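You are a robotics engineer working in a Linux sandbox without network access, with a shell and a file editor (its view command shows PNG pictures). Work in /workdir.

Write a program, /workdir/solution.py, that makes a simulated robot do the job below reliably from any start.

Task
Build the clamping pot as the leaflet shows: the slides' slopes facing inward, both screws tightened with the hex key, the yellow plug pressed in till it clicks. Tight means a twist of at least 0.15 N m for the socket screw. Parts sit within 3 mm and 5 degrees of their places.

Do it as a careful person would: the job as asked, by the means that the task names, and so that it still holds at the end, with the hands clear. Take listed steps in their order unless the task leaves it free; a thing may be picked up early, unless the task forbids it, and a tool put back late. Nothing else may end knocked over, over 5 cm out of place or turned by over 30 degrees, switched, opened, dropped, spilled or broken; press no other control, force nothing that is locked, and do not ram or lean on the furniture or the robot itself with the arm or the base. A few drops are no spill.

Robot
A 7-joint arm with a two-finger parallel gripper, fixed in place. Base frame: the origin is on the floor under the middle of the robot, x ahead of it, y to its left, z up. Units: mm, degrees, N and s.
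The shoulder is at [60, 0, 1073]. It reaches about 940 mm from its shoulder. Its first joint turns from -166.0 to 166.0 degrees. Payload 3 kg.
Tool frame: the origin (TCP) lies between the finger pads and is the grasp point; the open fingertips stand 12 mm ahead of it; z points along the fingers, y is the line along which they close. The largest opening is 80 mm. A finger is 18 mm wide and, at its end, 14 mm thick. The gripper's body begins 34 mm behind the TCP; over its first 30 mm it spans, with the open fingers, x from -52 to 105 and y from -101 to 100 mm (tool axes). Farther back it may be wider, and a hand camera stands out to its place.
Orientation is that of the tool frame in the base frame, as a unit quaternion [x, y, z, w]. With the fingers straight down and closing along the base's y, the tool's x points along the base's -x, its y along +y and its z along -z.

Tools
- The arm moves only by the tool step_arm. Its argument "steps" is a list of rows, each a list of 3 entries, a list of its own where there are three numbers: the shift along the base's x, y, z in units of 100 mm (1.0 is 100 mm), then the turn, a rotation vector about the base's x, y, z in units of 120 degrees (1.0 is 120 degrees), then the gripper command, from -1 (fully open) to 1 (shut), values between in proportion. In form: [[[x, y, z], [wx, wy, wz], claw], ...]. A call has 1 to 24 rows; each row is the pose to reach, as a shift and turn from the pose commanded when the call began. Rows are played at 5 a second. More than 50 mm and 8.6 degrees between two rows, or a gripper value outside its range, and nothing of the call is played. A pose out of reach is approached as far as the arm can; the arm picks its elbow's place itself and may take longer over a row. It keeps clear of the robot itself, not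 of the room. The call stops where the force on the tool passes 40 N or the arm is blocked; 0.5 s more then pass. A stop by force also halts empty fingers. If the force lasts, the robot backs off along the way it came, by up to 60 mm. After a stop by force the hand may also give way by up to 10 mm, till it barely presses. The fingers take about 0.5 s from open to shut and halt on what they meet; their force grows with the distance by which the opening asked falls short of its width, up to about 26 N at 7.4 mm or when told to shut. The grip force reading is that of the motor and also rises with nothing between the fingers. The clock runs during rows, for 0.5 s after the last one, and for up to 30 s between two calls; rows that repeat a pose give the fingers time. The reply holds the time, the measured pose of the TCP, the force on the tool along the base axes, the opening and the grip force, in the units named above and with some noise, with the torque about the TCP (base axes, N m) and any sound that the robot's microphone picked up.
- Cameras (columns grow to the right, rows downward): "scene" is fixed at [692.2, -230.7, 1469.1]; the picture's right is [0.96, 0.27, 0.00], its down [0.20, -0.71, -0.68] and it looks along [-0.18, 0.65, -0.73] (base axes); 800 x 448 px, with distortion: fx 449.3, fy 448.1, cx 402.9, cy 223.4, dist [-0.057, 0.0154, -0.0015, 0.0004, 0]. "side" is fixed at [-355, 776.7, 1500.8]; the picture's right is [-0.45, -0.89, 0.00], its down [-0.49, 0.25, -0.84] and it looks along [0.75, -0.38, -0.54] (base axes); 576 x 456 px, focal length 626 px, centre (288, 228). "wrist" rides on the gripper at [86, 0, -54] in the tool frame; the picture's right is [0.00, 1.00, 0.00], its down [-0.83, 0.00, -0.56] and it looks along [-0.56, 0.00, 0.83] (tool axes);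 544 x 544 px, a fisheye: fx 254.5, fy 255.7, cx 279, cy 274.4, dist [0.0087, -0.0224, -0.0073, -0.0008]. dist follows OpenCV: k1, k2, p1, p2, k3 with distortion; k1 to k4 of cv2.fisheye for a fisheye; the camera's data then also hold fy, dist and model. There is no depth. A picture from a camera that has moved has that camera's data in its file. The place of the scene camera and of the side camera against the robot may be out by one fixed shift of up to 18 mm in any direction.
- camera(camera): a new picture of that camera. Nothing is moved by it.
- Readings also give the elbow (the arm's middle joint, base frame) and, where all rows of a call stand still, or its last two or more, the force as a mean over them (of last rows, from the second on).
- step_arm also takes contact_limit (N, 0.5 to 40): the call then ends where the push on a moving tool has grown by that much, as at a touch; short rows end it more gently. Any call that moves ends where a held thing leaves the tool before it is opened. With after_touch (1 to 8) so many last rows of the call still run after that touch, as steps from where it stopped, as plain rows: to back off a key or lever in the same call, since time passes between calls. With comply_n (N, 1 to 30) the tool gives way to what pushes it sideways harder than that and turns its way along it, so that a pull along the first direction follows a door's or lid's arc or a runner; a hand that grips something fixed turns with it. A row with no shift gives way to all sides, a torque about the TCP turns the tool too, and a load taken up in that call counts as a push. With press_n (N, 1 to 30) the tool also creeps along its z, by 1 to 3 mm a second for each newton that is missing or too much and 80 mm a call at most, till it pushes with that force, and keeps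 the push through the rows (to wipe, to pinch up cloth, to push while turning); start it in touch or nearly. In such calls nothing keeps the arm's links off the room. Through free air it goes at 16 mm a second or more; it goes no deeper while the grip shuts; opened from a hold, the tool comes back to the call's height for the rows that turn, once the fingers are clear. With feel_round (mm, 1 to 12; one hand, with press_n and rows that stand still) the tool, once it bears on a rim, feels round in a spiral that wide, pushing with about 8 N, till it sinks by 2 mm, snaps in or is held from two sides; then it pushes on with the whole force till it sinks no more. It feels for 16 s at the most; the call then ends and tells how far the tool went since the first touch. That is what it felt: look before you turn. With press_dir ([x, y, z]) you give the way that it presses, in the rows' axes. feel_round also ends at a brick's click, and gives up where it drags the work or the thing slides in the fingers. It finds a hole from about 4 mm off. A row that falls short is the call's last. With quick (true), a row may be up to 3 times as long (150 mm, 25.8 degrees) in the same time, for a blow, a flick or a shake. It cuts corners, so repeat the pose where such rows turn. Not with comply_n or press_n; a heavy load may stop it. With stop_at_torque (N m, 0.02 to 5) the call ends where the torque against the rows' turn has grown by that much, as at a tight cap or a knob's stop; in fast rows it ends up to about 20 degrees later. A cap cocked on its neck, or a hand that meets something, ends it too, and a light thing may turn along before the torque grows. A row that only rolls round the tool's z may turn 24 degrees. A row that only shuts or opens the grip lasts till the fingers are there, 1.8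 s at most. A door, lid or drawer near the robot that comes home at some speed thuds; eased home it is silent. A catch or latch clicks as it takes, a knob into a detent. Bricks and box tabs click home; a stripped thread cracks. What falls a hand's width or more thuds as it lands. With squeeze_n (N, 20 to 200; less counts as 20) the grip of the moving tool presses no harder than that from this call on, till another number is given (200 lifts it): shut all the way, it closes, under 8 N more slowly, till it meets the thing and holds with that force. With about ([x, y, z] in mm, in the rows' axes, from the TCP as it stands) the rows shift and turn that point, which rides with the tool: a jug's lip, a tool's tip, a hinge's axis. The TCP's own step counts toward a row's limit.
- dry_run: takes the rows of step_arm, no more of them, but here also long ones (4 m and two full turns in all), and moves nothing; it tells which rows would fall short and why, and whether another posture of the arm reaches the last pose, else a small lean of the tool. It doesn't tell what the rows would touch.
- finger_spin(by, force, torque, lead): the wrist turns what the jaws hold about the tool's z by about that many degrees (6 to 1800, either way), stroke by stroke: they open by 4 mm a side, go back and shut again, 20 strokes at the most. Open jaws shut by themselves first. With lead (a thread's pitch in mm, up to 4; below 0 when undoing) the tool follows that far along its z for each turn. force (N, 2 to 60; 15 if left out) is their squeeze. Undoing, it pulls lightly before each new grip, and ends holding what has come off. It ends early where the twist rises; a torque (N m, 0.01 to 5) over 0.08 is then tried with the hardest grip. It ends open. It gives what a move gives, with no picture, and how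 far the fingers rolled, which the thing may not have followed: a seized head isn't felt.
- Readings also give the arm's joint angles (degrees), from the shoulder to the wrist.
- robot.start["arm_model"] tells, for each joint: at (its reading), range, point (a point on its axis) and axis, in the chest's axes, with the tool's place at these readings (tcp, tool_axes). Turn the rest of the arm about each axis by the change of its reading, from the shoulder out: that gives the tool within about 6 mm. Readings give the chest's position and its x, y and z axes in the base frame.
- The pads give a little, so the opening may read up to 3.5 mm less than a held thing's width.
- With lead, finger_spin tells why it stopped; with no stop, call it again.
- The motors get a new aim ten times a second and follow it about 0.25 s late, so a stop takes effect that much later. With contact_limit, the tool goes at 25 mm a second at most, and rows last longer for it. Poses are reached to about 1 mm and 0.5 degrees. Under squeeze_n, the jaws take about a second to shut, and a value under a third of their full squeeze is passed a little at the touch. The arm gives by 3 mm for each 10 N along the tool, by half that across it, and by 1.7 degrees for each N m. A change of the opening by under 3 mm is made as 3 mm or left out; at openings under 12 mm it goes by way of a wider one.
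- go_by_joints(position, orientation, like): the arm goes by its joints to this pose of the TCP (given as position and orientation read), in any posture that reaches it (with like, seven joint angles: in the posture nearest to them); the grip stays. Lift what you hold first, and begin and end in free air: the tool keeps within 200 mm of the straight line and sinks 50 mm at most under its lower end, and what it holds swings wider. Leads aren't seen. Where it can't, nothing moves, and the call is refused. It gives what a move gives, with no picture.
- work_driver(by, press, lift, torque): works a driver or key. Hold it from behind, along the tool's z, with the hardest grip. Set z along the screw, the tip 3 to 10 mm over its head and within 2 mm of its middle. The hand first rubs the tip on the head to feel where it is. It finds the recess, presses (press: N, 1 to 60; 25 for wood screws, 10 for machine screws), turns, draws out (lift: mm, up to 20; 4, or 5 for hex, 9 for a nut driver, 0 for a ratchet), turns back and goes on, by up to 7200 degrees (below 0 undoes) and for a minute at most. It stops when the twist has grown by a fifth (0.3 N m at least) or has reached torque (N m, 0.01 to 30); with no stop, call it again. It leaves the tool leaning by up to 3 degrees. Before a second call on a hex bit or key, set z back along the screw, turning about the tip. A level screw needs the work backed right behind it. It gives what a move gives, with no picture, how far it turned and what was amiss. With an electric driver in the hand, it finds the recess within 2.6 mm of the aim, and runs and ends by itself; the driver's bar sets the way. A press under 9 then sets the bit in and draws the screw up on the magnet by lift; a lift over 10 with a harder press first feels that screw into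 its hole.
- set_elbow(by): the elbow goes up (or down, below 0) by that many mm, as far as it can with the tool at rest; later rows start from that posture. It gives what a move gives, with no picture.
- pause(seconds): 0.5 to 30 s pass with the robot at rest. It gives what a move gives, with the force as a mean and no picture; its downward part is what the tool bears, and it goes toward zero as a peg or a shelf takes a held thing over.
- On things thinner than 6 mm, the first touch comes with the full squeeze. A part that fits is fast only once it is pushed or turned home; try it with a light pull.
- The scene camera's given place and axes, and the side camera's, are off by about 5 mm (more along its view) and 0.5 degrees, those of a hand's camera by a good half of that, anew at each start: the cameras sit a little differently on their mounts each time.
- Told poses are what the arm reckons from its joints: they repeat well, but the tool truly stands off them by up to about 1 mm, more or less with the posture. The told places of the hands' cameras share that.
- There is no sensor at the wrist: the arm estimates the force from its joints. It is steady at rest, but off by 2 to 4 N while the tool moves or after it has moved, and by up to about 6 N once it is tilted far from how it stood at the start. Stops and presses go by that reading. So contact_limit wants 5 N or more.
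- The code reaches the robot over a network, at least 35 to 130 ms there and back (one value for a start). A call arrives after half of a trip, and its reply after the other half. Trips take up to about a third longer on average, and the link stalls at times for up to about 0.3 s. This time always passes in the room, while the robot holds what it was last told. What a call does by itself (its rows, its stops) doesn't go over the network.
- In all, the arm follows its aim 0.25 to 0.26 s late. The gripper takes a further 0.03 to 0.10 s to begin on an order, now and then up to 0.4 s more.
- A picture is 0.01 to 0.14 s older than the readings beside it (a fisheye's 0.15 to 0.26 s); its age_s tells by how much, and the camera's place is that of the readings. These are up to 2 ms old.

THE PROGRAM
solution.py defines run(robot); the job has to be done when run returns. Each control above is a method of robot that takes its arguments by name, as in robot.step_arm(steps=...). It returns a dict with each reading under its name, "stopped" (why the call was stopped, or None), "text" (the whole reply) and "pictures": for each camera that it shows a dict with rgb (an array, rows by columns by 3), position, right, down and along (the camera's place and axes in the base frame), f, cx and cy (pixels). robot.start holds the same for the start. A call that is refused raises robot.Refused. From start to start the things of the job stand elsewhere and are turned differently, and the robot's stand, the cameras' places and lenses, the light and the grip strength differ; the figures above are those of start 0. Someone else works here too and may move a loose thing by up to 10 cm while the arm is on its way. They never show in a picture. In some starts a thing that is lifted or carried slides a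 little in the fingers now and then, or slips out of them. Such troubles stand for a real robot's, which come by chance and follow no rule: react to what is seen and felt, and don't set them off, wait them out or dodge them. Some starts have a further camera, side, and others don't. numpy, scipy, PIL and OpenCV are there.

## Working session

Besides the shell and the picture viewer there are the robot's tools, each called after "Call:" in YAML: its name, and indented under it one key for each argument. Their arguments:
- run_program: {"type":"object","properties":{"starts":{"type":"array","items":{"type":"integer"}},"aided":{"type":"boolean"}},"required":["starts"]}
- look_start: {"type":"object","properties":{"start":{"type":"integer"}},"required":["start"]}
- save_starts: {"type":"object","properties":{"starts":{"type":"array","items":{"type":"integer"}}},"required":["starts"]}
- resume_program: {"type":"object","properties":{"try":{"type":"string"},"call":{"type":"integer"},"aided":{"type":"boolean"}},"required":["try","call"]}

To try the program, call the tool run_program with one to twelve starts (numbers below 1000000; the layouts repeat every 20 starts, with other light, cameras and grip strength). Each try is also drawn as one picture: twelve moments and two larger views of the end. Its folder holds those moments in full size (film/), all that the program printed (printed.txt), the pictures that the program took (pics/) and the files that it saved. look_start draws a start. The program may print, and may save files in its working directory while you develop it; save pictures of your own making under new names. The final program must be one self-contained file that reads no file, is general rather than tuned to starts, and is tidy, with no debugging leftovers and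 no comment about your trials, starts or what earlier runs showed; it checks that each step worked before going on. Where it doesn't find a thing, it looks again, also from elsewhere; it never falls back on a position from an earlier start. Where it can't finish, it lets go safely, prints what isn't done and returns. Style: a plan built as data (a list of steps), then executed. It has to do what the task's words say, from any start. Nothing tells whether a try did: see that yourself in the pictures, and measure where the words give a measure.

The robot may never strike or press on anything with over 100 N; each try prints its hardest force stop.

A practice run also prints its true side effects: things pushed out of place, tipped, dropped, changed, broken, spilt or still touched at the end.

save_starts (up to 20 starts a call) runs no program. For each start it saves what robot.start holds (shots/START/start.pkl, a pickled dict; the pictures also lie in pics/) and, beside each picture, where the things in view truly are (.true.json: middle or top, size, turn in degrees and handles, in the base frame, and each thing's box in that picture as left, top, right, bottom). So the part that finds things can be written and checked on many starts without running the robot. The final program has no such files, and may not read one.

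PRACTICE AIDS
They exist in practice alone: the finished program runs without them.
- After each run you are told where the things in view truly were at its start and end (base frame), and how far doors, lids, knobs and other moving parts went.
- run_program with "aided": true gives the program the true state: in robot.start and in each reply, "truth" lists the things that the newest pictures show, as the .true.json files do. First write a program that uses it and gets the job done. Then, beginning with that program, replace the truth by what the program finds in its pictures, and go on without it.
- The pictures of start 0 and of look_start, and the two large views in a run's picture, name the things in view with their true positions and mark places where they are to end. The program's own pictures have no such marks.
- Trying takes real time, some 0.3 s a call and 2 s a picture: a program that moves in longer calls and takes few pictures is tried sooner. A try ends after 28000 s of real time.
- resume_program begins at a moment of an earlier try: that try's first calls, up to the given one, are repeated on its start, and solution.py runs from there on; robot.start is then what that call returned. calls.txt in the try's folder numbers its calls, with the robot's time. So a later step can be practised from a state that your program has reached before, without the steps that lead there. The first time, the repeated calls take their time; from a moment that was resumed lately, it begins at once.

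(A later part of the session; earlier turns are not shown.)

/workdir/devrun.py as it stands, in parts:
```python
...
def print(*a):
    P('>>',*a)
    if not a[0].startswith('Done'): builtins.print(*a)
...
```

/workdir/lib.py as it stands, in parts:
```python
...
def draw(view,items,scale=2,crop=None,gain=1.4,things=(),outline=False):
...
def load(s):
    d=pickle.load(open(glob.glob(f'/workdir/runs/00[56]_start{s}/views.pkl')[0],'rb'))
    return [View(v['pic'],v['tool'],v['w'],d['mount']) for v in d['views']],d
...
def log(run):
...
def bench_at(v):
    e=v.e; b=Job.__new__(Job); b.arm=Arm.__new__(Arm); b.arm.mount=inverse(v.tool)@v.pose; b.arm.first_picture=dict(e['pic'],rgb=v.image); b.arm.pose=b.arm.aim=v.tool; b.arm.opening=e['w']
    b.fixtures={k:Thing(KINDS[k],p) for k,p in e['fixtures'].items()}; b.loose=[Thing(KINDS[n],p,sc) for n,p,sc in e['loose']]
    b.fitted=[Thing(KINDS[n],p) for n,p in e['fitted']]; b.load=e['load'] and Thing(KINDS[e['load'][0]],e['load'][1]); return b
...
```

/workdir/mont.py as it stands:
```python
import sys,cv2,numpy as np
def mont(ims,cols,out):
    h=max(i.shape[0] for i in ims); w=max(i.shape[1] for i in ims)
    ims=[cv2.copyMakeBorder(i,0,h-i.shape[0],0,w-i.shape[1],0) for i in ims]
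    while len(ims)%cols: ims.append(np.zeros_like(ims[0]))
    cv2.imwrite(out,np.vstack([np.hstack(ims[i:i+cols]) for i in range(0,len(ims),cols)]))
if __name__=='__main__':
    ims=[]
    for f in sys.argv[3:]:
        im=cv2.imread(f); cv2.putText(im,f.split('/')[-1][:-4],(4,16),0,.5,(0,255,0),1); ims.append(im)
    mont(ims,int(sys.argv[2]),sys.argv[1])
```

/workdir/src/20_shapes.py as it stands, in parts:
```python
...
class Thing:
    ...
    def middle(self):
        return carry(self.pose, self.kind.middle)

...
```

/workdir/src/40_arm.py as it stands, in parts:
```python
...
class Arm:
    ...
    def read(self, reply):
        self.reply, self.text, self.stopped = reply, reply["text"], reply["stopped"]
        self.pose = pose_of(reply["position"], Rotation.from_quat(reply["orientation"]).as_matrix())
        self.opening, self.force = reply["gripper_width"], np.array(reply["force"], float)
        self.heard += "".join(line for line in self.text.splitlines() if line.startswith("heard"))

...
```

```bash
cd /workdir && for d in runs/030_*; do echo "== $d: $(grep -E 'turned' $d/dev.txt | sed -E 's/.*STOP ?(.{0,22}).*turned: ([-0-9.]+).*at (.*)/\1 \2/' | tr '\n' ';')"; done; for s in 137 142; do grep -n -B8 -A6 Mishap runs/030_start$s/dev.txt | cut -c1-220; done
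```

```text
== runs/030_start135:  |  382.0;the bit has found no r 131.0; |  534.0;the grip bears no more 206.0; |  624.0; |  341.0; |  90.0; |  61.0;the grip bears no more 31.0;
== runs/030_start136:  |  555.0; |  614.0;the twist has grown |  400.0; |  554.0; |  282.0; |  514.0;the twist has grown |  152.0;
== runs/030_start137:  |  554.0; |  815.0;the bit has found no r 81.0;the twist has grown |  5.0; |  381.0; |  605.0; |  311.0;the twist has grown |  33.0;
== runs/030_start139:  |  71.0; |  41.0;the bit has found no r 0.0;the bit has found no r 0.0;the bit has found no r 0.0;the bit has found no r 0.0; |  875.0;the grip bears no more 179.0; |  613.0;the bit has found no r 130.0;the bit has found no r 0.0;the bit has found no r 0.0; |  433.0;the grip bears no more 20.0;
== runs/030_start140:  |  624.0; |  534.0;the twist has grown |  248.0; |  92.0;the bit has found no r 0.0; |  787.0;the twist has grown |  682.0;
== runs/030_start141:  |  352.0; |  534.0; |  281.0;the twist has grown |  183.0; |  272.0; |  121.0;the bit has found no r 0.0; |  372.0;the twist has grown |  205.0;
== runs/030_start142: the bit has found no r 21.0; |  382.0; |  514.0;the bit has found no r 121.0;the twist has grown |  176.0; |  351.0; |  927.0;the twist has grown |  100.0;
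== runs/030_start143: the bit has found no r 0.0; |  331.0; |  312.0; |  381.0;the twist has grown |  19.0; |  544.0; |  827.0;the twist has grown |  313.0;
== runs/030_start144:  |  351.0; |  524.0; |  584.0;the bit has found no r 0.0;the twist has grown |  18.0; |  524.0;the bit has found no r 61.0; |  474.0;the twist has grown |  263.0;
== runs/030_start145:  |  514.0; |  907.0;the twist has grown |  176.0;the bit has found no r 0.0; |  401.0; |  321.0;the twist has grown |  591.0;
== runs/030_start146:  |  573.0; |  835.0;the twist has grown |  357.0; |  342.0; |  602.0; |  261.0;the twist has grown |  137.0;
== runs/030_start154: the bit has found no r 0.0; |  624.0; |  514.0;the twist has grown |  143.0; |  313.0; |  371.0; |  847.0;the twist has grown |  35.0;
33-[275 c182 #50]    close_on slide 0.70 [0.8, 0.1, 0.0] [-0.0, 0.0, -0.0] False
34-[281 c184 #50]   closed to 15.2
35-[281 c184 #50] took w 15.2 15.2 [0.1, 0.0, 0.5]
36-[287 c188 #50]   held slide true-believed(tool) [-0.8, 0.7, -0.3] tilt 0 0 w 15.2
37-[287 c188 #51]    see 0.79 [-0.5, -0.3, 0.5, 0.0, -0.0, -0.0]
38-[293 c192 #51] let go at [-0.2, -26.3, 2.0] F [0.7, -1.3, 0.6] w 15.2
39-[306 c204 #54]    fit_part slide 0.78 [-0.4, 0.2, 0.8] [1.0, 2.0, 0.0] ('true', [-0.3, -0.3, 0.6], 0)
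40-[318 c213 #57] confirm slide [373.5, 609.7, 750.2] 1 0.00 [-0.1, 0.4, -0.0] lean 90 [11.6, 80.9, 0.8]
41:[318 c213 #57] >> Mishap: no slide could be taken.
42-[321 c214 #57] >> Done: free the hand.
43-[396 c267 #74] survey 6 cov0:74 key0:74 plu0:89 sli1:61 spr0:72 spr0:70 spr0:66 spr0:66 scr2:81 scr0:65 pin0:59 pin0:53
44-[396 c267 #74] >> Done: find the parts.
45-[425 c277 #77] confirm slide [384.8, 691.3, 750.1] 1 0.66 [0.5, -0.2, 0.0] lean 91 [-0.3, -0.0, 0.8]
46-[425 c278 #77] move -9/1 -> 5/-0 w 16 28.0 cost 0.6 stage ways 1
47-[434 c282 #78]    close_on slide 0.76 [-1.2, -0.2, 0.2] [-0.0, -0.0, -0.0] False
19-[210 c120 #35]   held slide true-believed(tool) [-0.5, 0.4, -1.2] tilt 1 0 w 15.1
20-[210 c120 #36]    see 0.82 [-0.3, -0.2, 0.2, 0.1, -0.0, -0.1]
21-[216 c124 #36] let go at [0.1, -26.9, 1.5] F [-1.0, -1.5, 1.0] w 15.1
22-[229 c136 #39]    fit_part slide 0.80 [-0.6, -0.5, 0.7] [0.0, -1.0, 1.0] ('true', [-0.3, 0.1, 0.7], 0)
23-[239 c145 #42] confirm slide [401.0, 555.8, 759.7] 0 0.72 [-0.4, -0.4, 0.3] lean 0 [0.4, 0.6, 0.0]
24-[239 c146 #42] move 0/-0 -> 0/0 w 16 28.0 cost 1.1  ways 1
25-[247 c150 #43]    close_on slide 0.73 [0.2, -0.3, 0.0] [0.0, -0.0, -0.0] False
26-[252 c151 #43]   STOP stopped in row 22: the force on the tool changed by as much  |  F [-0.6, 0.1, 0.4] w 28.3 at [-225.4, 1.9, -3.9]
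27:[254 c152 #43] >> Mishap: the fingers met something beside the slide.
28-[255 c153 #43] >> Done: free the hand.
29-[269 c163 #46] confirm slide [337.0, 532.8, 760.2] 0 0.63 [-0.3, 0.4, -0.4] lean 1 [0.3, -0.2, 0.2]
30-[269 c164 #46] move 0/-1 -> 0/0 w 16 28.0 cost 1.3  ways 1
31-[275 c168 #47]    close_on slide 0.80 [-0.0, -0.3, 0.0] [-0.0, 0.0, -0.0] False
32-[282 c170 #47]   closed to 15.1
33-[282 c170 #47] took w 15.1 15.1 [0.4, 0.0, -0.0]
--
56-[421 c260 #63]   held slide true-believed(tool) [-0.3, 0.6, -0.9] tilt 1 0 w 15.1
57-[421 c260 #64]    see 0.81 [-0.1, 0.1, 0.2, -0.1, 0.0, 0.1]
58-[427 c264 #64] let go at [0.1, 26.4, 1.0] F [-0.1, 1.3, 0.5] w 15.1
59-[444 c276 #67]    fit_part slide 0.78 [0.2, 0.9, -0.7] [1.0, -6.0, -2.0] ('true', [-0.6, 0.8, 0.7], 0)
60-[454 c285 #70] confirm slide [400.6, 555.4, 760.0] 0 0.71 [0.1, 0.3, -0.0] lean 1 [0.4, 0.3, 0.1]
61-[454 c286 #70] move -0/1 -> 0/0 w 16 28.0 cost 2.2  ways 1
62-[460 c290 #71]    close_on slide 0.84 [-0.2, 0.1, -0.0] [-0.0, -0.0, 0.0] False
63-[465 c291 #71]   STOP stopped in row 20: the force on the tool changed by as much  |  F [-1.4, -0.2, 1.6] w 28.3 at [-225.4, 2.1, -3.8]
64:[466 c292 #71] >> Mishap: the fingers met something beside the slide.
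65-[468 c293 #71] >> Done: free the hand.
66-[591 c360 #92] confirm slide [400.9, 555.8, 759.9] 0 0.69 [-0.4, -0.3, -0.1] lean 1 [0.5, 0.5, 0.2]
67-[591 c360 #92] survey 6 cov0:75 key0:76 plu0:85 spr0:71 spr0:68 spr0:60 spr0:58 scr2:81 scr2:72 pin0:74 pin0:55 sli0:69
68-[591 c360 #92] >> Done: find the parts.
69-[600 c369 #95] confirm slide [400.5, 555.5, 759.8] 0 0.69 [0.1, -0.1, -0.2] lean 1 [0.4, 0.6, 0.3]
70-[600 c370 #95] move 10/14 -> 10/-0 w 16 31.5 cost 5.1  ways 1
```

```bash
cd /workdir && grep -h -B12 -E 'stopped: the (twist|grip)' runs/0[23]*/driver.txt | grep -E '^(moment|stopped: the (twist|grip)|gripper_force|twist|torque)' | paste - - - | awk '{print}' | sort -t: -k4 | grep grip\ bears | head -20; echo; grep -h -E 'stopped:' runs/0[23]*/driver.txt | sort | uniq -c; grep -h -B14 'twist has grown' runs/030_start136/driver.txt | head -32; grep -h -E 'STOP the (twist|grip)' runs/0[23]*/dev.txt | sed -E 's/.*STOP (.{12}).*, ([-0-9.]+)\]$/\1 \2/' | sort | awk '{k=$2; a[k]=a[k]" "$NF} END{for(k in a) print k, a[k]}'
```

```text
moment: [-0.01, -0.1, -0.06]	gripper_force: 19.8	stopped: the grip bears no more twist
moment: [-0.01, 0.03, -0.01]	gripper_force: 25.7	stopped: the grip bears no more twist
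moment: [-0.02, 0.15, 0.1]	gripper_force: 29.8	stopped: the grip bears no more twist
moment: [-0.03, 0.06, 0.1]	gripper_force: 26.9	stopped: the grip bears no more twist
moment: [-0.04, 0.47, 0.0]	gripper_force: 29.6	stopped: the grip bears no more twist
moment: [-0.05, -0.41, -0.06]	gripper_force: 29.6	stopped: the grip bears no more twist
moment: [-0.06, 0.2, -0.02]	gripper_force: 19.8	stopped: the grip bears no more twist
moment: [-0.07, 0.01, 0.04]	gripper_force: 27.0	stopped: the grip bears no more twist
moment: [-0.08, 0.02, -0.04]	gripper_force: 29.7	stopped: the grip bears no more twist
moment: [-0.08, 0.08, -0.13]	gripper_force: 22.0	stopped: the grip bears no more twist
moment: [-0.09, 0.03, 0.08]	gripper_force: 26.1	stopped: the grip bears no more twist
moment: [-0.1, -0.25, 0.23]	gripper_force: 26.2	stopped: the grip bears no more twist
moment: [-0.1, 0.09, 0.11]	gripper_force: 25.6	stopped: the grip bears no more twist
moment: [-0.11, -0.07, 0.12]	gripper_force: 27.1	stopped: the grip bears no more twist
moment: [-0.11, -0.1, 0.13]	gripper_force: 24.8	stopped: the grip bears no more twist
moment: [-0.11, 0.0, 0.05]	gripper_force: 25.9	stopped: the grip bears no more twist
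moment: [-0.12, 0.16, 0.08]	gripper_force: 27.0	stopped: the grip bears no more twist
moment: [-0.13, 0.02, -0.04]	gripper_force: 23.9	stopped: the grip bears no more twist
moment: [-0.15, -0.16, 0.16]	gripper_force: 21.0	stopped: the grip bears no more twist
moment: [-0.16, 0.09, 0.04]	gripper_force: 25.6	stopped: the grip bears no more twist

     78 stopped: the bit has found no recess
     57 stopped: the grip bears no more twist
     82 stopped: the twist has grown
turned: 614.0
----
t: 1072.2
position: [550.9, 440.2, 901.3]
orientation: [-0.524, 0.852, 0.004, 0.011]
force: [0.0, 0.9, 2.0]
moment: [-0.06, 0.03, -0.15]
gripper_width: 17.6
gripper_force: 42.0
joint angles: [28.1, 30.8, 15.3, 102.8, -10.4, 46.5, -14.8]
elbow: [253.0, 126.9, 1304.1]
chest position: [-0.0, 0.0, 1072.9]
chest axes: [[1.0, 0.0, 0.0], [0.0, 1.0, 0.0], [0.0, 0.0, 1.0]]
turned: 400.0
stopped: the twist has grown
--
turned: 514.0
----
t: 1292.3
position: [640.7, 458.5, 901.4]
orientation: [0.954, -0.298, -0.019, -0.009]
force: [-1.0, 0.6, 1.6]
moment: [-0.12, -0.12, -0.13]
gripper_width: 17.6
gripper_force: 41.8
joint angles: [19.2, 48.5, 26.4, 75.5, -19.6, 61.0, -97.9]
elbow: [318.1, 129.1, 1227.0]
chest position: [0.1, -0.1, 1072.9]
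chest axes: [[1.0, 0.0, 0.0], [0.0, 1.0, 0.0001], [0.0, -0.0001, 1.0]]
turned: 152.0
stopped: the twist has grown
twist  19.8 19.9 20.0 20.0 20.1 20.3 20.3 20.3 20.4 20.4 20.4 20.4 20.5 20.5 20.5 20.5 20.6 20.6 20.6 20.6 20.7 20.7 20.7 20.7 20.7 20.7 20.8 20.8 20.8 20.8 20.8 20.8 20.9 20.9 20.9 20.9 20.9 20.9 21.0 21.0 21.0 21.1 21.1 21.1 21.1 21.1 21.1 21.1 21.1 21.1 21.1 21.1 21.1 21.2 21.2 21.2 21.2 21.2 21.2 21.2 21.2 21.2 21.3 21.3 21.3 21.3 21.3 21.3 21.3 21.3 21.4 21.4 21.4 21.4 21.4 21.4 21.4 21.5 21.5 21.6 21.7 21.8
grip  19.2 19.6 19.7 19.8 19.8 19.8 19.8 19.9 19.9 20.0 20.0 20.0 20.1 20.1 20.1 20.1 20.2 20.2 20.2 20.3 20.3 20.3 20.3 20.4 20.4 20.4 20.4 20.4 20.5 20.5 20.6 20.6 20.6 20.7 20.7 20.7 20.7 20.8 20.8 20.8 20.8 20.8 20.9 20.9 20.9 20.9 20.9 20.9 21.0 21.0 21.0 21.1 21.3 21.3 21.3 21.7 21.7
```

```bash
cd /workdir && cat > /tmp/v.py <<'E'
exec(open('/workdir/lib.py').read())
V=log('030_start142')
ims=[]
for i in (40,41,42,70):
    v=V[i]; b=bench_at(v)
    ims.append(draw(v,[(t.shape,t.pose) for t in b.loose],scale=1.3))
cv2.imwrite('/tmp/a.png',np.vstack([np.hstack(ims[:2]),np.hstack(ims[2:])]))
print(V[42].tool, [ (t.kind.name,t.middle.round(0)) for t in bench_at(V[42]).loose])
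E
python3 /tmp/v.py
```

```text
[[  0.73  -0.68   0.01 403.1 ]
 [ -0.68  -0.73  -0.   552.6 ]
 [  0.01  -0.    -1.   813.3 ]
 [  0.     0.     0.     1.  ]] [('slide', array([401., 555., 760.])), ('cover', array([725., 291., 780.])), ('key', array([672., 166., 837.])), ('plug', array([635., 127., 766.])), ('slide', array([462., 657., 747.])), ('slide', array([337., 533., 760.])), ('spring', array([396., 459., 760.])), ('spring', array([457., 539., 760.])), ('spring', array([487., 579., 760.])), ('spring', array([427., 499., 759.])), ('screw', array([621., 202., 762.])), ('screw', array([592., 230., 762.])), ('pin', array([548., 234., 754.])), ('pin', array([561., 199., 761.]))]
```

View /tmp/a.png

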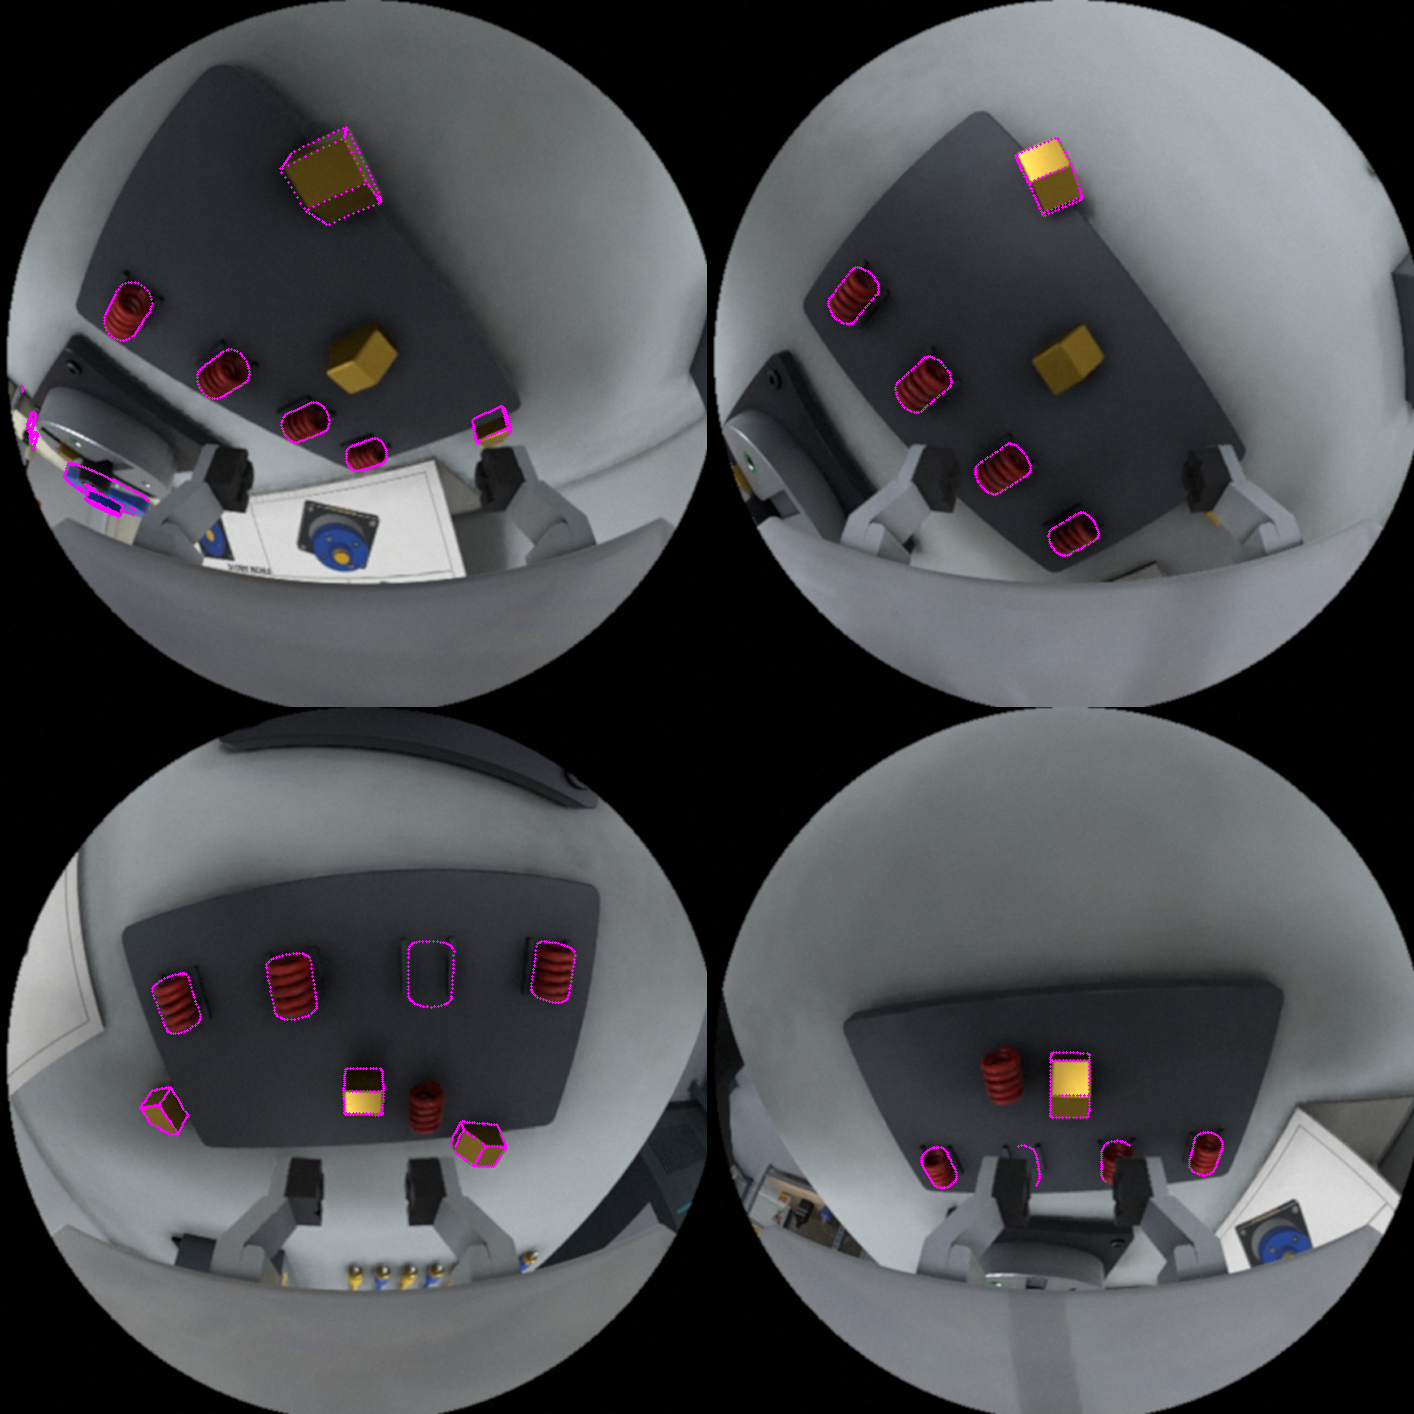

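```bash
cd /workdir && for f in runs/0[23]*/driver.txt; do g=$(grep -B10 'grip bears' $f | grep gripper_force | awk '{print $2}' | tr '\n' ' '); h=$(grep -B10 'has grown' $f | grep gripper_force | awk '{print $2}' | tr '\n' ' '); [ -n "$g$h" ] && echo "$(dirname $f | cut -d/ -f2) grip: $g grown: $h"; done | sort -k3 -n | awk 'NF>3' | tail -45; python3 - <<'E'
import pickle
d=pickle.load(open('/workdir/runs/030_start139/log.pkl','rb'))['views']
for x in d[-12]['truth']:
    if 'screw' in x['name'] or 'key' in x['name']: print(x)
E
```

```text
029_start127 grip:  grown: 30.4 
029_start130 grip:  grown: 39.9 
029_start133 grip:  grown: 36.1 
029_start138 grip:  grown: 33.8 
030_start136 grip:  grown: 42.0 41.8 
030_start137 grip:  grown: 36.5 35.9 
030_start140 grip:  grown: 43.0 43.4 
030_start141 grip:  grown: 31.3 31.2 
030_start142 grip:  grown: 37.7 38.2 
030_start143 grip:  grown: 32.7 32.6 
030_start144 grip:  grown: 44.9 44.8 
030_start145 grip:  grown: 40.1 40.3 
030_start146 grip:  grown: 38.0 38.6 
030_start154 grip:  grown: 30.9 30.8 
024_start88 grip: 19.8 19.9  grown: 
027_start103 grip: 20.1 20.0  grown: 
027_start99 grip: 20.3 19.8  grown: 
024_start93 grip: 21.0 21.7  grown: 
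028_start121 grip: 21.2 21.0  grown: 
024_start118 grip: 21.6 20.4  grown: 
021_start75 grip: 21.9 21.8  grown: 
028_start116 grip: 21.9 22.3  grown: 
029_start126 grip: 22.0  grown: 
027_start96 grip: 22.2 21.7  grown: 
029_start134 grip: 23.3  grown: 
027_start106 grip: 23.9 23.9  grown: 
028_start113 grip: 23.9 24.1  grown: 
030_start139 grip: 24.3 24.1  grown: 
027_start104 grip: 24.8 25.4  grown: 
022_start84 grip: 25.6 25.6  grown: 
029_start125 grip: 25.7  grown: 
028_start129 grip: 26.1 25.9  grown: 
029_start131 grip: 26.2  grown: 
027_start102 grip: 26.6 26.1  grown: 
021_start69 grip: 26.9 26.9  grown: 
028_start112 grip: 26.9 27.1  grown: 
022_start86 grip: 27.0 26.9  grown: 
021_start66 grip: 27.1 27.7  grown: 
027_start105 grip: 27.4 27.0  grown: 
029_start128 grip: 29.4  grown: 
024_start107 grip: 29.5 29.6  grown: 
021_start68 grip: 29.6 30.4  grown: 
022_start82 grip: 29.7 29.7  grown: 
030_start135 grip: 29.8 29.8  grown: 
028_start122 grip: 30.3 30.0  grown: 
{'name': 'socket screw', 'centre': [488.0, 456.0, 794.0], 'size': [13.0, 13.0, 33.0], 'yaw': -66.0, 'tilt': 0, 'foot_top_z': [777.0, 810.0]}
{'name': 'socket screw', 'centre': [482.0, 365.0, 794.0], 'size': [13.0, 13.0, 33.0], 'yaw': -175.0, 'tilt': 0, 'foot_top_z': [777.0, 810.0]}
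```

```bash
cd /workdir && grep -n 'grip bears' runs/027_start103/dev.txt | cut -c1-150; grep -n 'work_driver' runs/027_start103/calls.txt | cut -c1-150
cat > solution.py <<'E'
import numpy as np
from scipy.spatial.transform import Rotation
def run(robot):
    r=robot.start; claw=1.0
    R0=Rotation.from_quat(r['orientation'])
    def show(tag,r):
        yaw=(Rotation.from_quat(r['orientation'])*R0.inv()).as_rotvec(degrees=True)[2]
        print(tag,'yaw %.2f'%yaw,'Mz',r['moment'][2],'w',r['gripper_width'],'g',r['gripper_force'],'z',r['position'][2],r['stopped'] or '')
    show('start',r)
    for k in range(3): show('rest',robot.pause(seconds=0.5))
    for way,n,step in ((1,22,1.5),(-1,44,1.5)):
        for k in range(n):
            r=robot.step_arm(steps=[[[0,0,0],[0,0,way*step/120],claw]]*3)
            show('loosen' if way>0 else 'tighten',r)
            if abs(r['moment'][2])>0.7: break
E
```

```text
209:[1357 c787 #167]   STOP the grip bears no more twist | turned: 306.0 F [-1.7, -0.3, 0.5] w 17.8 at [35.4, -33.4, 20.2]
263:[1889 c934 #194]   STOP the grip bears no more twist | turned: 5.0 F [-1.6, 0.0, 2.3] w 17.8 at [-32.8, 34.0, 20.7]
766:766 1181.8 s work_driver
773:773 1247.7 s work_driver
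780:780 1309.7 s work_driver
787:787 1356.7 s work_driver
830:830 1488.3 s work_driver
873:873 1608.0 s work_driver
879:879 1658.4 s work_driver
885:885 1727.4 s work_driver
928:928 1856.7 s work_driver
934:934 1889.3 s work_driver
```

Call:
resume_program:
  try: "027_start103"
  call: 787

```text
start 103: the program ran to its end; ended at 1436 s after 69 calls; force stops 0; side effects: t key is still touched; picture: runs/031_start103/film.png
truly, at the start (base frame, mm): pot housing middle [528.0, 511.0, 762.0], turned -45.0 degrees; bronze slide middle [319.0, 694.0, 748.0], turned 129.0 degrees; die spring middle [356.0, 558.0, 760.0], turned 45.0 degrees; bronze slide middle [343.0, 615.0, 760.0], turned -171.0 degrees; die spring middle [392.0, 594.0, 760.0], turned 45.0 degrees; bronze slide middle [384.0, 648.0, 760.0], turned 141.0 degrees; die spring middle [427.0, 629.0, 760.0], turned 45.0 degrees; bronze slide middle [388.0, 762.0, 746.0], turned 84.0 degrees; die spring middle [462.0, 665.0, 760.0], turned 45.0 degrees; centre bush middle [596.0, 356.0, 779.0], turned -45.0 degrees; pot cover middle [692.0, 387.0, 780.0], turned -45.0 degrees; dowel pin middle [540.0, 227.0, 755.0], turned 171.0 degrees; dowel pin middle [581.0, 403.0, 755.0], turned -8.0 degrees; socket screw middle [591.0, 137.0, 745.0], turned -161.0 degrees; socket screw middle [718.0, 282.0, 745.0], turned -20.0 degrees; chip plug middle [600.0, 225.0, 766.0], turned -45.0 degrees
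truly, at the end (base frame, mm): pot housing middle [528.0, 511.0, 762.0], turned -45.0 degrees; bronze slide middle [509.0, 529.0, 785.0], turned 135.0 degrees; die spring middle [494.0, 545.0, 785.0], turned 45.0 degrees; bronze slide middle [509.0, 492.0, 785.0], turned -136.0 degrees; die spring middle [561.0, 544.0, 785.0], turned -45.0 degrees; bronze slide middle [546.0, 529.0, 785.0], turned 45.0 degrees; die spring middle [562.0, 477.0, 785.0], turned 45.0 degrees; bronze slide middle [546.0, 492.0, 785.0], turned -45.0 degrees; die spring middle [494.0, 477.0, 785.0], turned -45.0 degrees; centre bush middle [527.0, 511.0, 787.0], turned -118.0 degrees; pot cover middle [527.0, 510.0, 800.0], turned -45.0 degrees; dowel pin middle [481.0, 511.0, 787.0], turned 124.0 degrees; dowel pin middle [573.0, 511.0, 787.0], turned -146.0 degrees; socket screw middle [528.0, 465.0, 794.0], turned 166.0 degrees; socket screw middle [528.0, 557.0, 800.0], turned -108.0 degrees; chip plug middle [600.0, 225.0, 766.0], turned -45.0 degrees
4.28 Mz -0.23 w 17.8 g 19.6 z 900.8 
loosen yaw 25.88 Mz -0.23 w 17.8 g 20.1 z 900.8 
loosen yaw 27.08 Mz -0.23 w 17.8 g 20.4 z 900.8 
loosen yaw 28.90 Mz -0.2 w 17.8 g 20.0 z 900.9 
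loosen yaw 30.49 Mz -0.1 w 17.8 g 20.0 z 900.9 
loosen yaw 31.91 Mz -0.08 w 17.8 g 19.9 z 900.9 
loosen yaw 33.24 Mz -0.06 w 17.8 g 19.8 z 900.9 
tighten yaw 31.68 Mz 0.01 w 17.8 g 20.4 z 900.9 
tighten yaw 30.38 Mz -0.01 w 17.8 g 19.9 z 900.9 
tighten yaw 28.89 Mz -0.05 w 17.8 g 19.9 z 900.9 
tighten yaw 26.97 Mz -0.1 w 17.8 g 19.5 z 900.9 
tighten yaw 25.52 Mz -0.13 w 17.8 g 20.6 z 900.9 
tighten yaw 24.18 Mz -0.13 w 17.8 g 19.8 z 900.9 
tighten yaw 22.69 Mz -0.13 w 17.8 g 19.9 z 900.9 
tighten yaw 21.35 Mz -0.12 w 17.8 g 20.1 z 900.9 
tighten yaw 19.60 Mz -0.13 w 17.8 g 20.2 z 900.9 
tighten yaw 18.22 Mz -0.1 w 17.8 g 20.1 z 900.9 
tighten yaw 16.58 Mz 0.0 w 17.8 g 19.6 z 900.9 
tighten yaw 15.09 Mz 0.06 w 17.8 g 20.3 z 900.9 
tighten yaw 13.81 Mz 0.11 w 17.8 g 20.2 z 900.9 
tighten yaw 12.53 Mz 0.16 w 17.8 g 20.4 z 900.9 
tighten yaw 10.67 Mz 0.18 w 17.8 g 20.0 z 900.9 
tighten yaw 9.14 Mz 0.17 w 17.8 g 20.1 z 900.9 
tighten yaw 7.70 Mz 0.21 w 17.8 g 19.8 z 900.9 
tighten yaw 6.17 Mz 0.24 w 17.8 g 19.9 z 900.9 
tighten yaw 4.83 Mz 0.26 w 17.8 g 20.2 z 900.9 
tighten yaw 3.34 Mz 0.28 w 17.8 g 20.4 z 900.9 
tighten yaw 1.84 Mz 0.32 w 17.8 g 19.9 z 900.9 
tighten yaw 0.25 Mz 0.39 w 17.8 g 19.6 z 900.9 
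tighten yaw -1.24 Mz 0.45 w 17.8 g 20.2 z 900.9 
tighten yaw -2.80 Mz 0.47 w 17.9 g 20.2 z 900.9 
tighten yaw -4.45 Mz 0.45 w 18.1 g 19.9 z 900.9 
tighten yaw -5.76 Mz 0.48 w 18.1 g 20.0 z 900.9 
tighten yaw -7.32 Mz 0.52 w 18.2 g 19.4 z 900.9 
tighten yaw -9.03 Mz 0.57 w 18.5 g 19.6 z 900.9 
tighten yaw -10.18 Mz 0.57 w 18.6 g 19.9 z 900.9 
tighten yaw -11.81 Mz 0.49 w 18.8 g 20.5 z 900.9 
tighten yaw -13.44 Mz 0.41 w 19.0 g 20.0 z 900.9 
tighten yaw -14.59 Mz 0.39 w 19.2 g 20.3 z 901.0 
tighten yaw -16.06 Mz 0.48 w 19.5 g 20.1 z 901.0 
tighten yaw -17.43 Mz 0.54 w 19.6 g 19.9 z 901.1 
tighten yaw -19.30 Mz 0.48 w 20.2 g 19.7 z 901.1 
tighten yaw -20.92 Mz 0.46 w 20.4 g 20.2 z 901.2 
tighten yaw -22.21 Mz 0.55 w 20.6 g 19.5 z 901.2 
tighten yaw -23.76 Mz 0.42 w 20.9 g 20.8 z 901.2 
tighten yaw -25.70 Mz 0.46 w 21.1 g 19.9 z 901.3 
tighten yaw -26.43 Mz 0.54 w 21.4 g 20.2 z 901.3 
tighten yaw -28.05 Mz 0.48 w 21.8 g 20.2 z 901.5 
tighten yaw -29.59 Mz 0.51 w 22.0 g 20.4 z 901.6 
tighten yaw -31.30 Mz 0.54 w 22.3 g 20.4 z 901.6 
tighten yaw -32.75 Mz 0.61 w 22.5 g 20.0 z 901.6
```

```bash
cd /workdir && head -28 runs/031_start103/printed.txt
```

```text
start yaw 0.00 Mz -0.01 w 17.8 g 20.5 z 900.8 the grip bears no more twist
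rest yaw -0.00 Mz -0.02 w 17.8 g 20.1 z 900.8 
rest yaw -0.00 Mz -0.02 w 17.8 g 19.7 z 900.8 
rest yaw -0.00 Mz -0.02 w 17.8 g 20.2 z 900.8 
loosen yaw 1.49 Mz -0.04 w 17.8 g 19.8 z 900.8 
loosen yaw 2.83 Mz -0.04 w 17.8 g 20.2 z 900.7 
loosen yaw 4.32 Mz -0.05 w 17.8 g 19.9 z 900.7 
loosen yaw 6.27 Mz 0.0 w 17.8 g 19.7 z 900.7 
loosen yaw 7.61 Mz -0.04 w 17.8 g 19.5 z 900.7 
loosen yaw 9.04 Mz -0.02 w 17.8 g 20.2 z 900.7 
loosen yaw 10.58 Mz -0.07 w 17.8 g 20.3 z 900.7 
loosen yaw 12.01 Mz -0.17 w 17.8 g 20.1 z 900.7 
loosen yaw 13.04 Mz -0.34 w 17.8 g 20.0 z 900.7 
loosen yaw 14.78 Mz -0.38 w 17.8 g 19.9 z 900.8 
loosen yaw 16.21 Mz -0.32 w 17.8 g 19.9 z 900.8 
loosen yaw 18.32 Mz -0.32 w 17.8 g 20.2 z 900.8 
loosen yaw 19.61 Mz -0.33 w 17.8 g 19.5 z 900.8 
loosen yaw 21.31 Mz -0.32 w 17.8 g 19.7 z 900.8 
loosen yaw 22.59 Mz -0.3 w 17.8 g 20.1 z 900.8 
loosen yaw 24.28 Mz -0.23 w 17.8 g 19.6 z 900.8 
loosen yaw 25.88 Mz -0.23 w 17.8 g 20.1 z 900.8 
loosen yaw 27.08 Mz -0.23 w 17.8 g 20.4 z 900.8 
loosen yaw 28.90 Mz -0.2 w 17.8 g 20.0 z 900.9 
loosen yaw 30.49 Mz -0.1 w 17.8 g 20.0 z 900.9 
loosen yaw 31.91 Mz -0.08 w 17.8 g 19.9 z 900.9 
loosen yaw 33.24 Mz -0.06 w 17.8 g 19.8 z 900.9 
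tighten yaw 31.68 Mz 0.01 w 17.8 g 20.4 z 900.9 
tighten yaw 30.38 Mz -0.01 w 17.8 g 19.9 z 900.9 
```

```bash
cd /workdir; cat build.sh; sh build.sh; wc solution.py; awk 'length>120' solution.py; python3 -m pyflakes solution.py 2>&1 | head; grep -n -i -E 'print\(|open\(|import |start [0-9]|trial|debug|truth|TODO' solution.py; python3 - <<'E'
import ast,re
s=open('/workdir/solution.py').read(); t=ast.parse(s)
names=set()
for n in ast.walk(t):
    if isinstance(n,(ast.FunctionDef,ast.ClassDef)): names.add(n.name)
for n in t.body:
    if isinstance(n,ast.Assign):
        for x in ast.walk(n.targets[0]):
            if isinstance(x,ast.Name): names.add(x.id)
print([n for n in names if len(re.findall(r'\b'+n+r'\b',s))<2])
E
```

```text
#!/bin/sh
cat /workdir/src/*.py > /workdir/solution.py
  2194  13647 109391 solution.py
python3.13: No module named pyflakes
5:import collections
6:import contextlib
7:import functools
8:import itertools
9:from dataclasses import dataclass, replace
10:from typing import Callable
12:import cv2
13:import numpy as np
14:from scipy import ndimage
15:from scipy.spatial import ConvexHull
16:from scipy.spatial.transform import Rotation
2185:                print(f"Done: {step.title}.")
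2187:            print(f"Mishap: {mishap}.")
2190:            print(f"Stopped: {trouble}. Not done: {'; '.join(step.title for step in to_do)}.")
['__post_init__', 'run']
```

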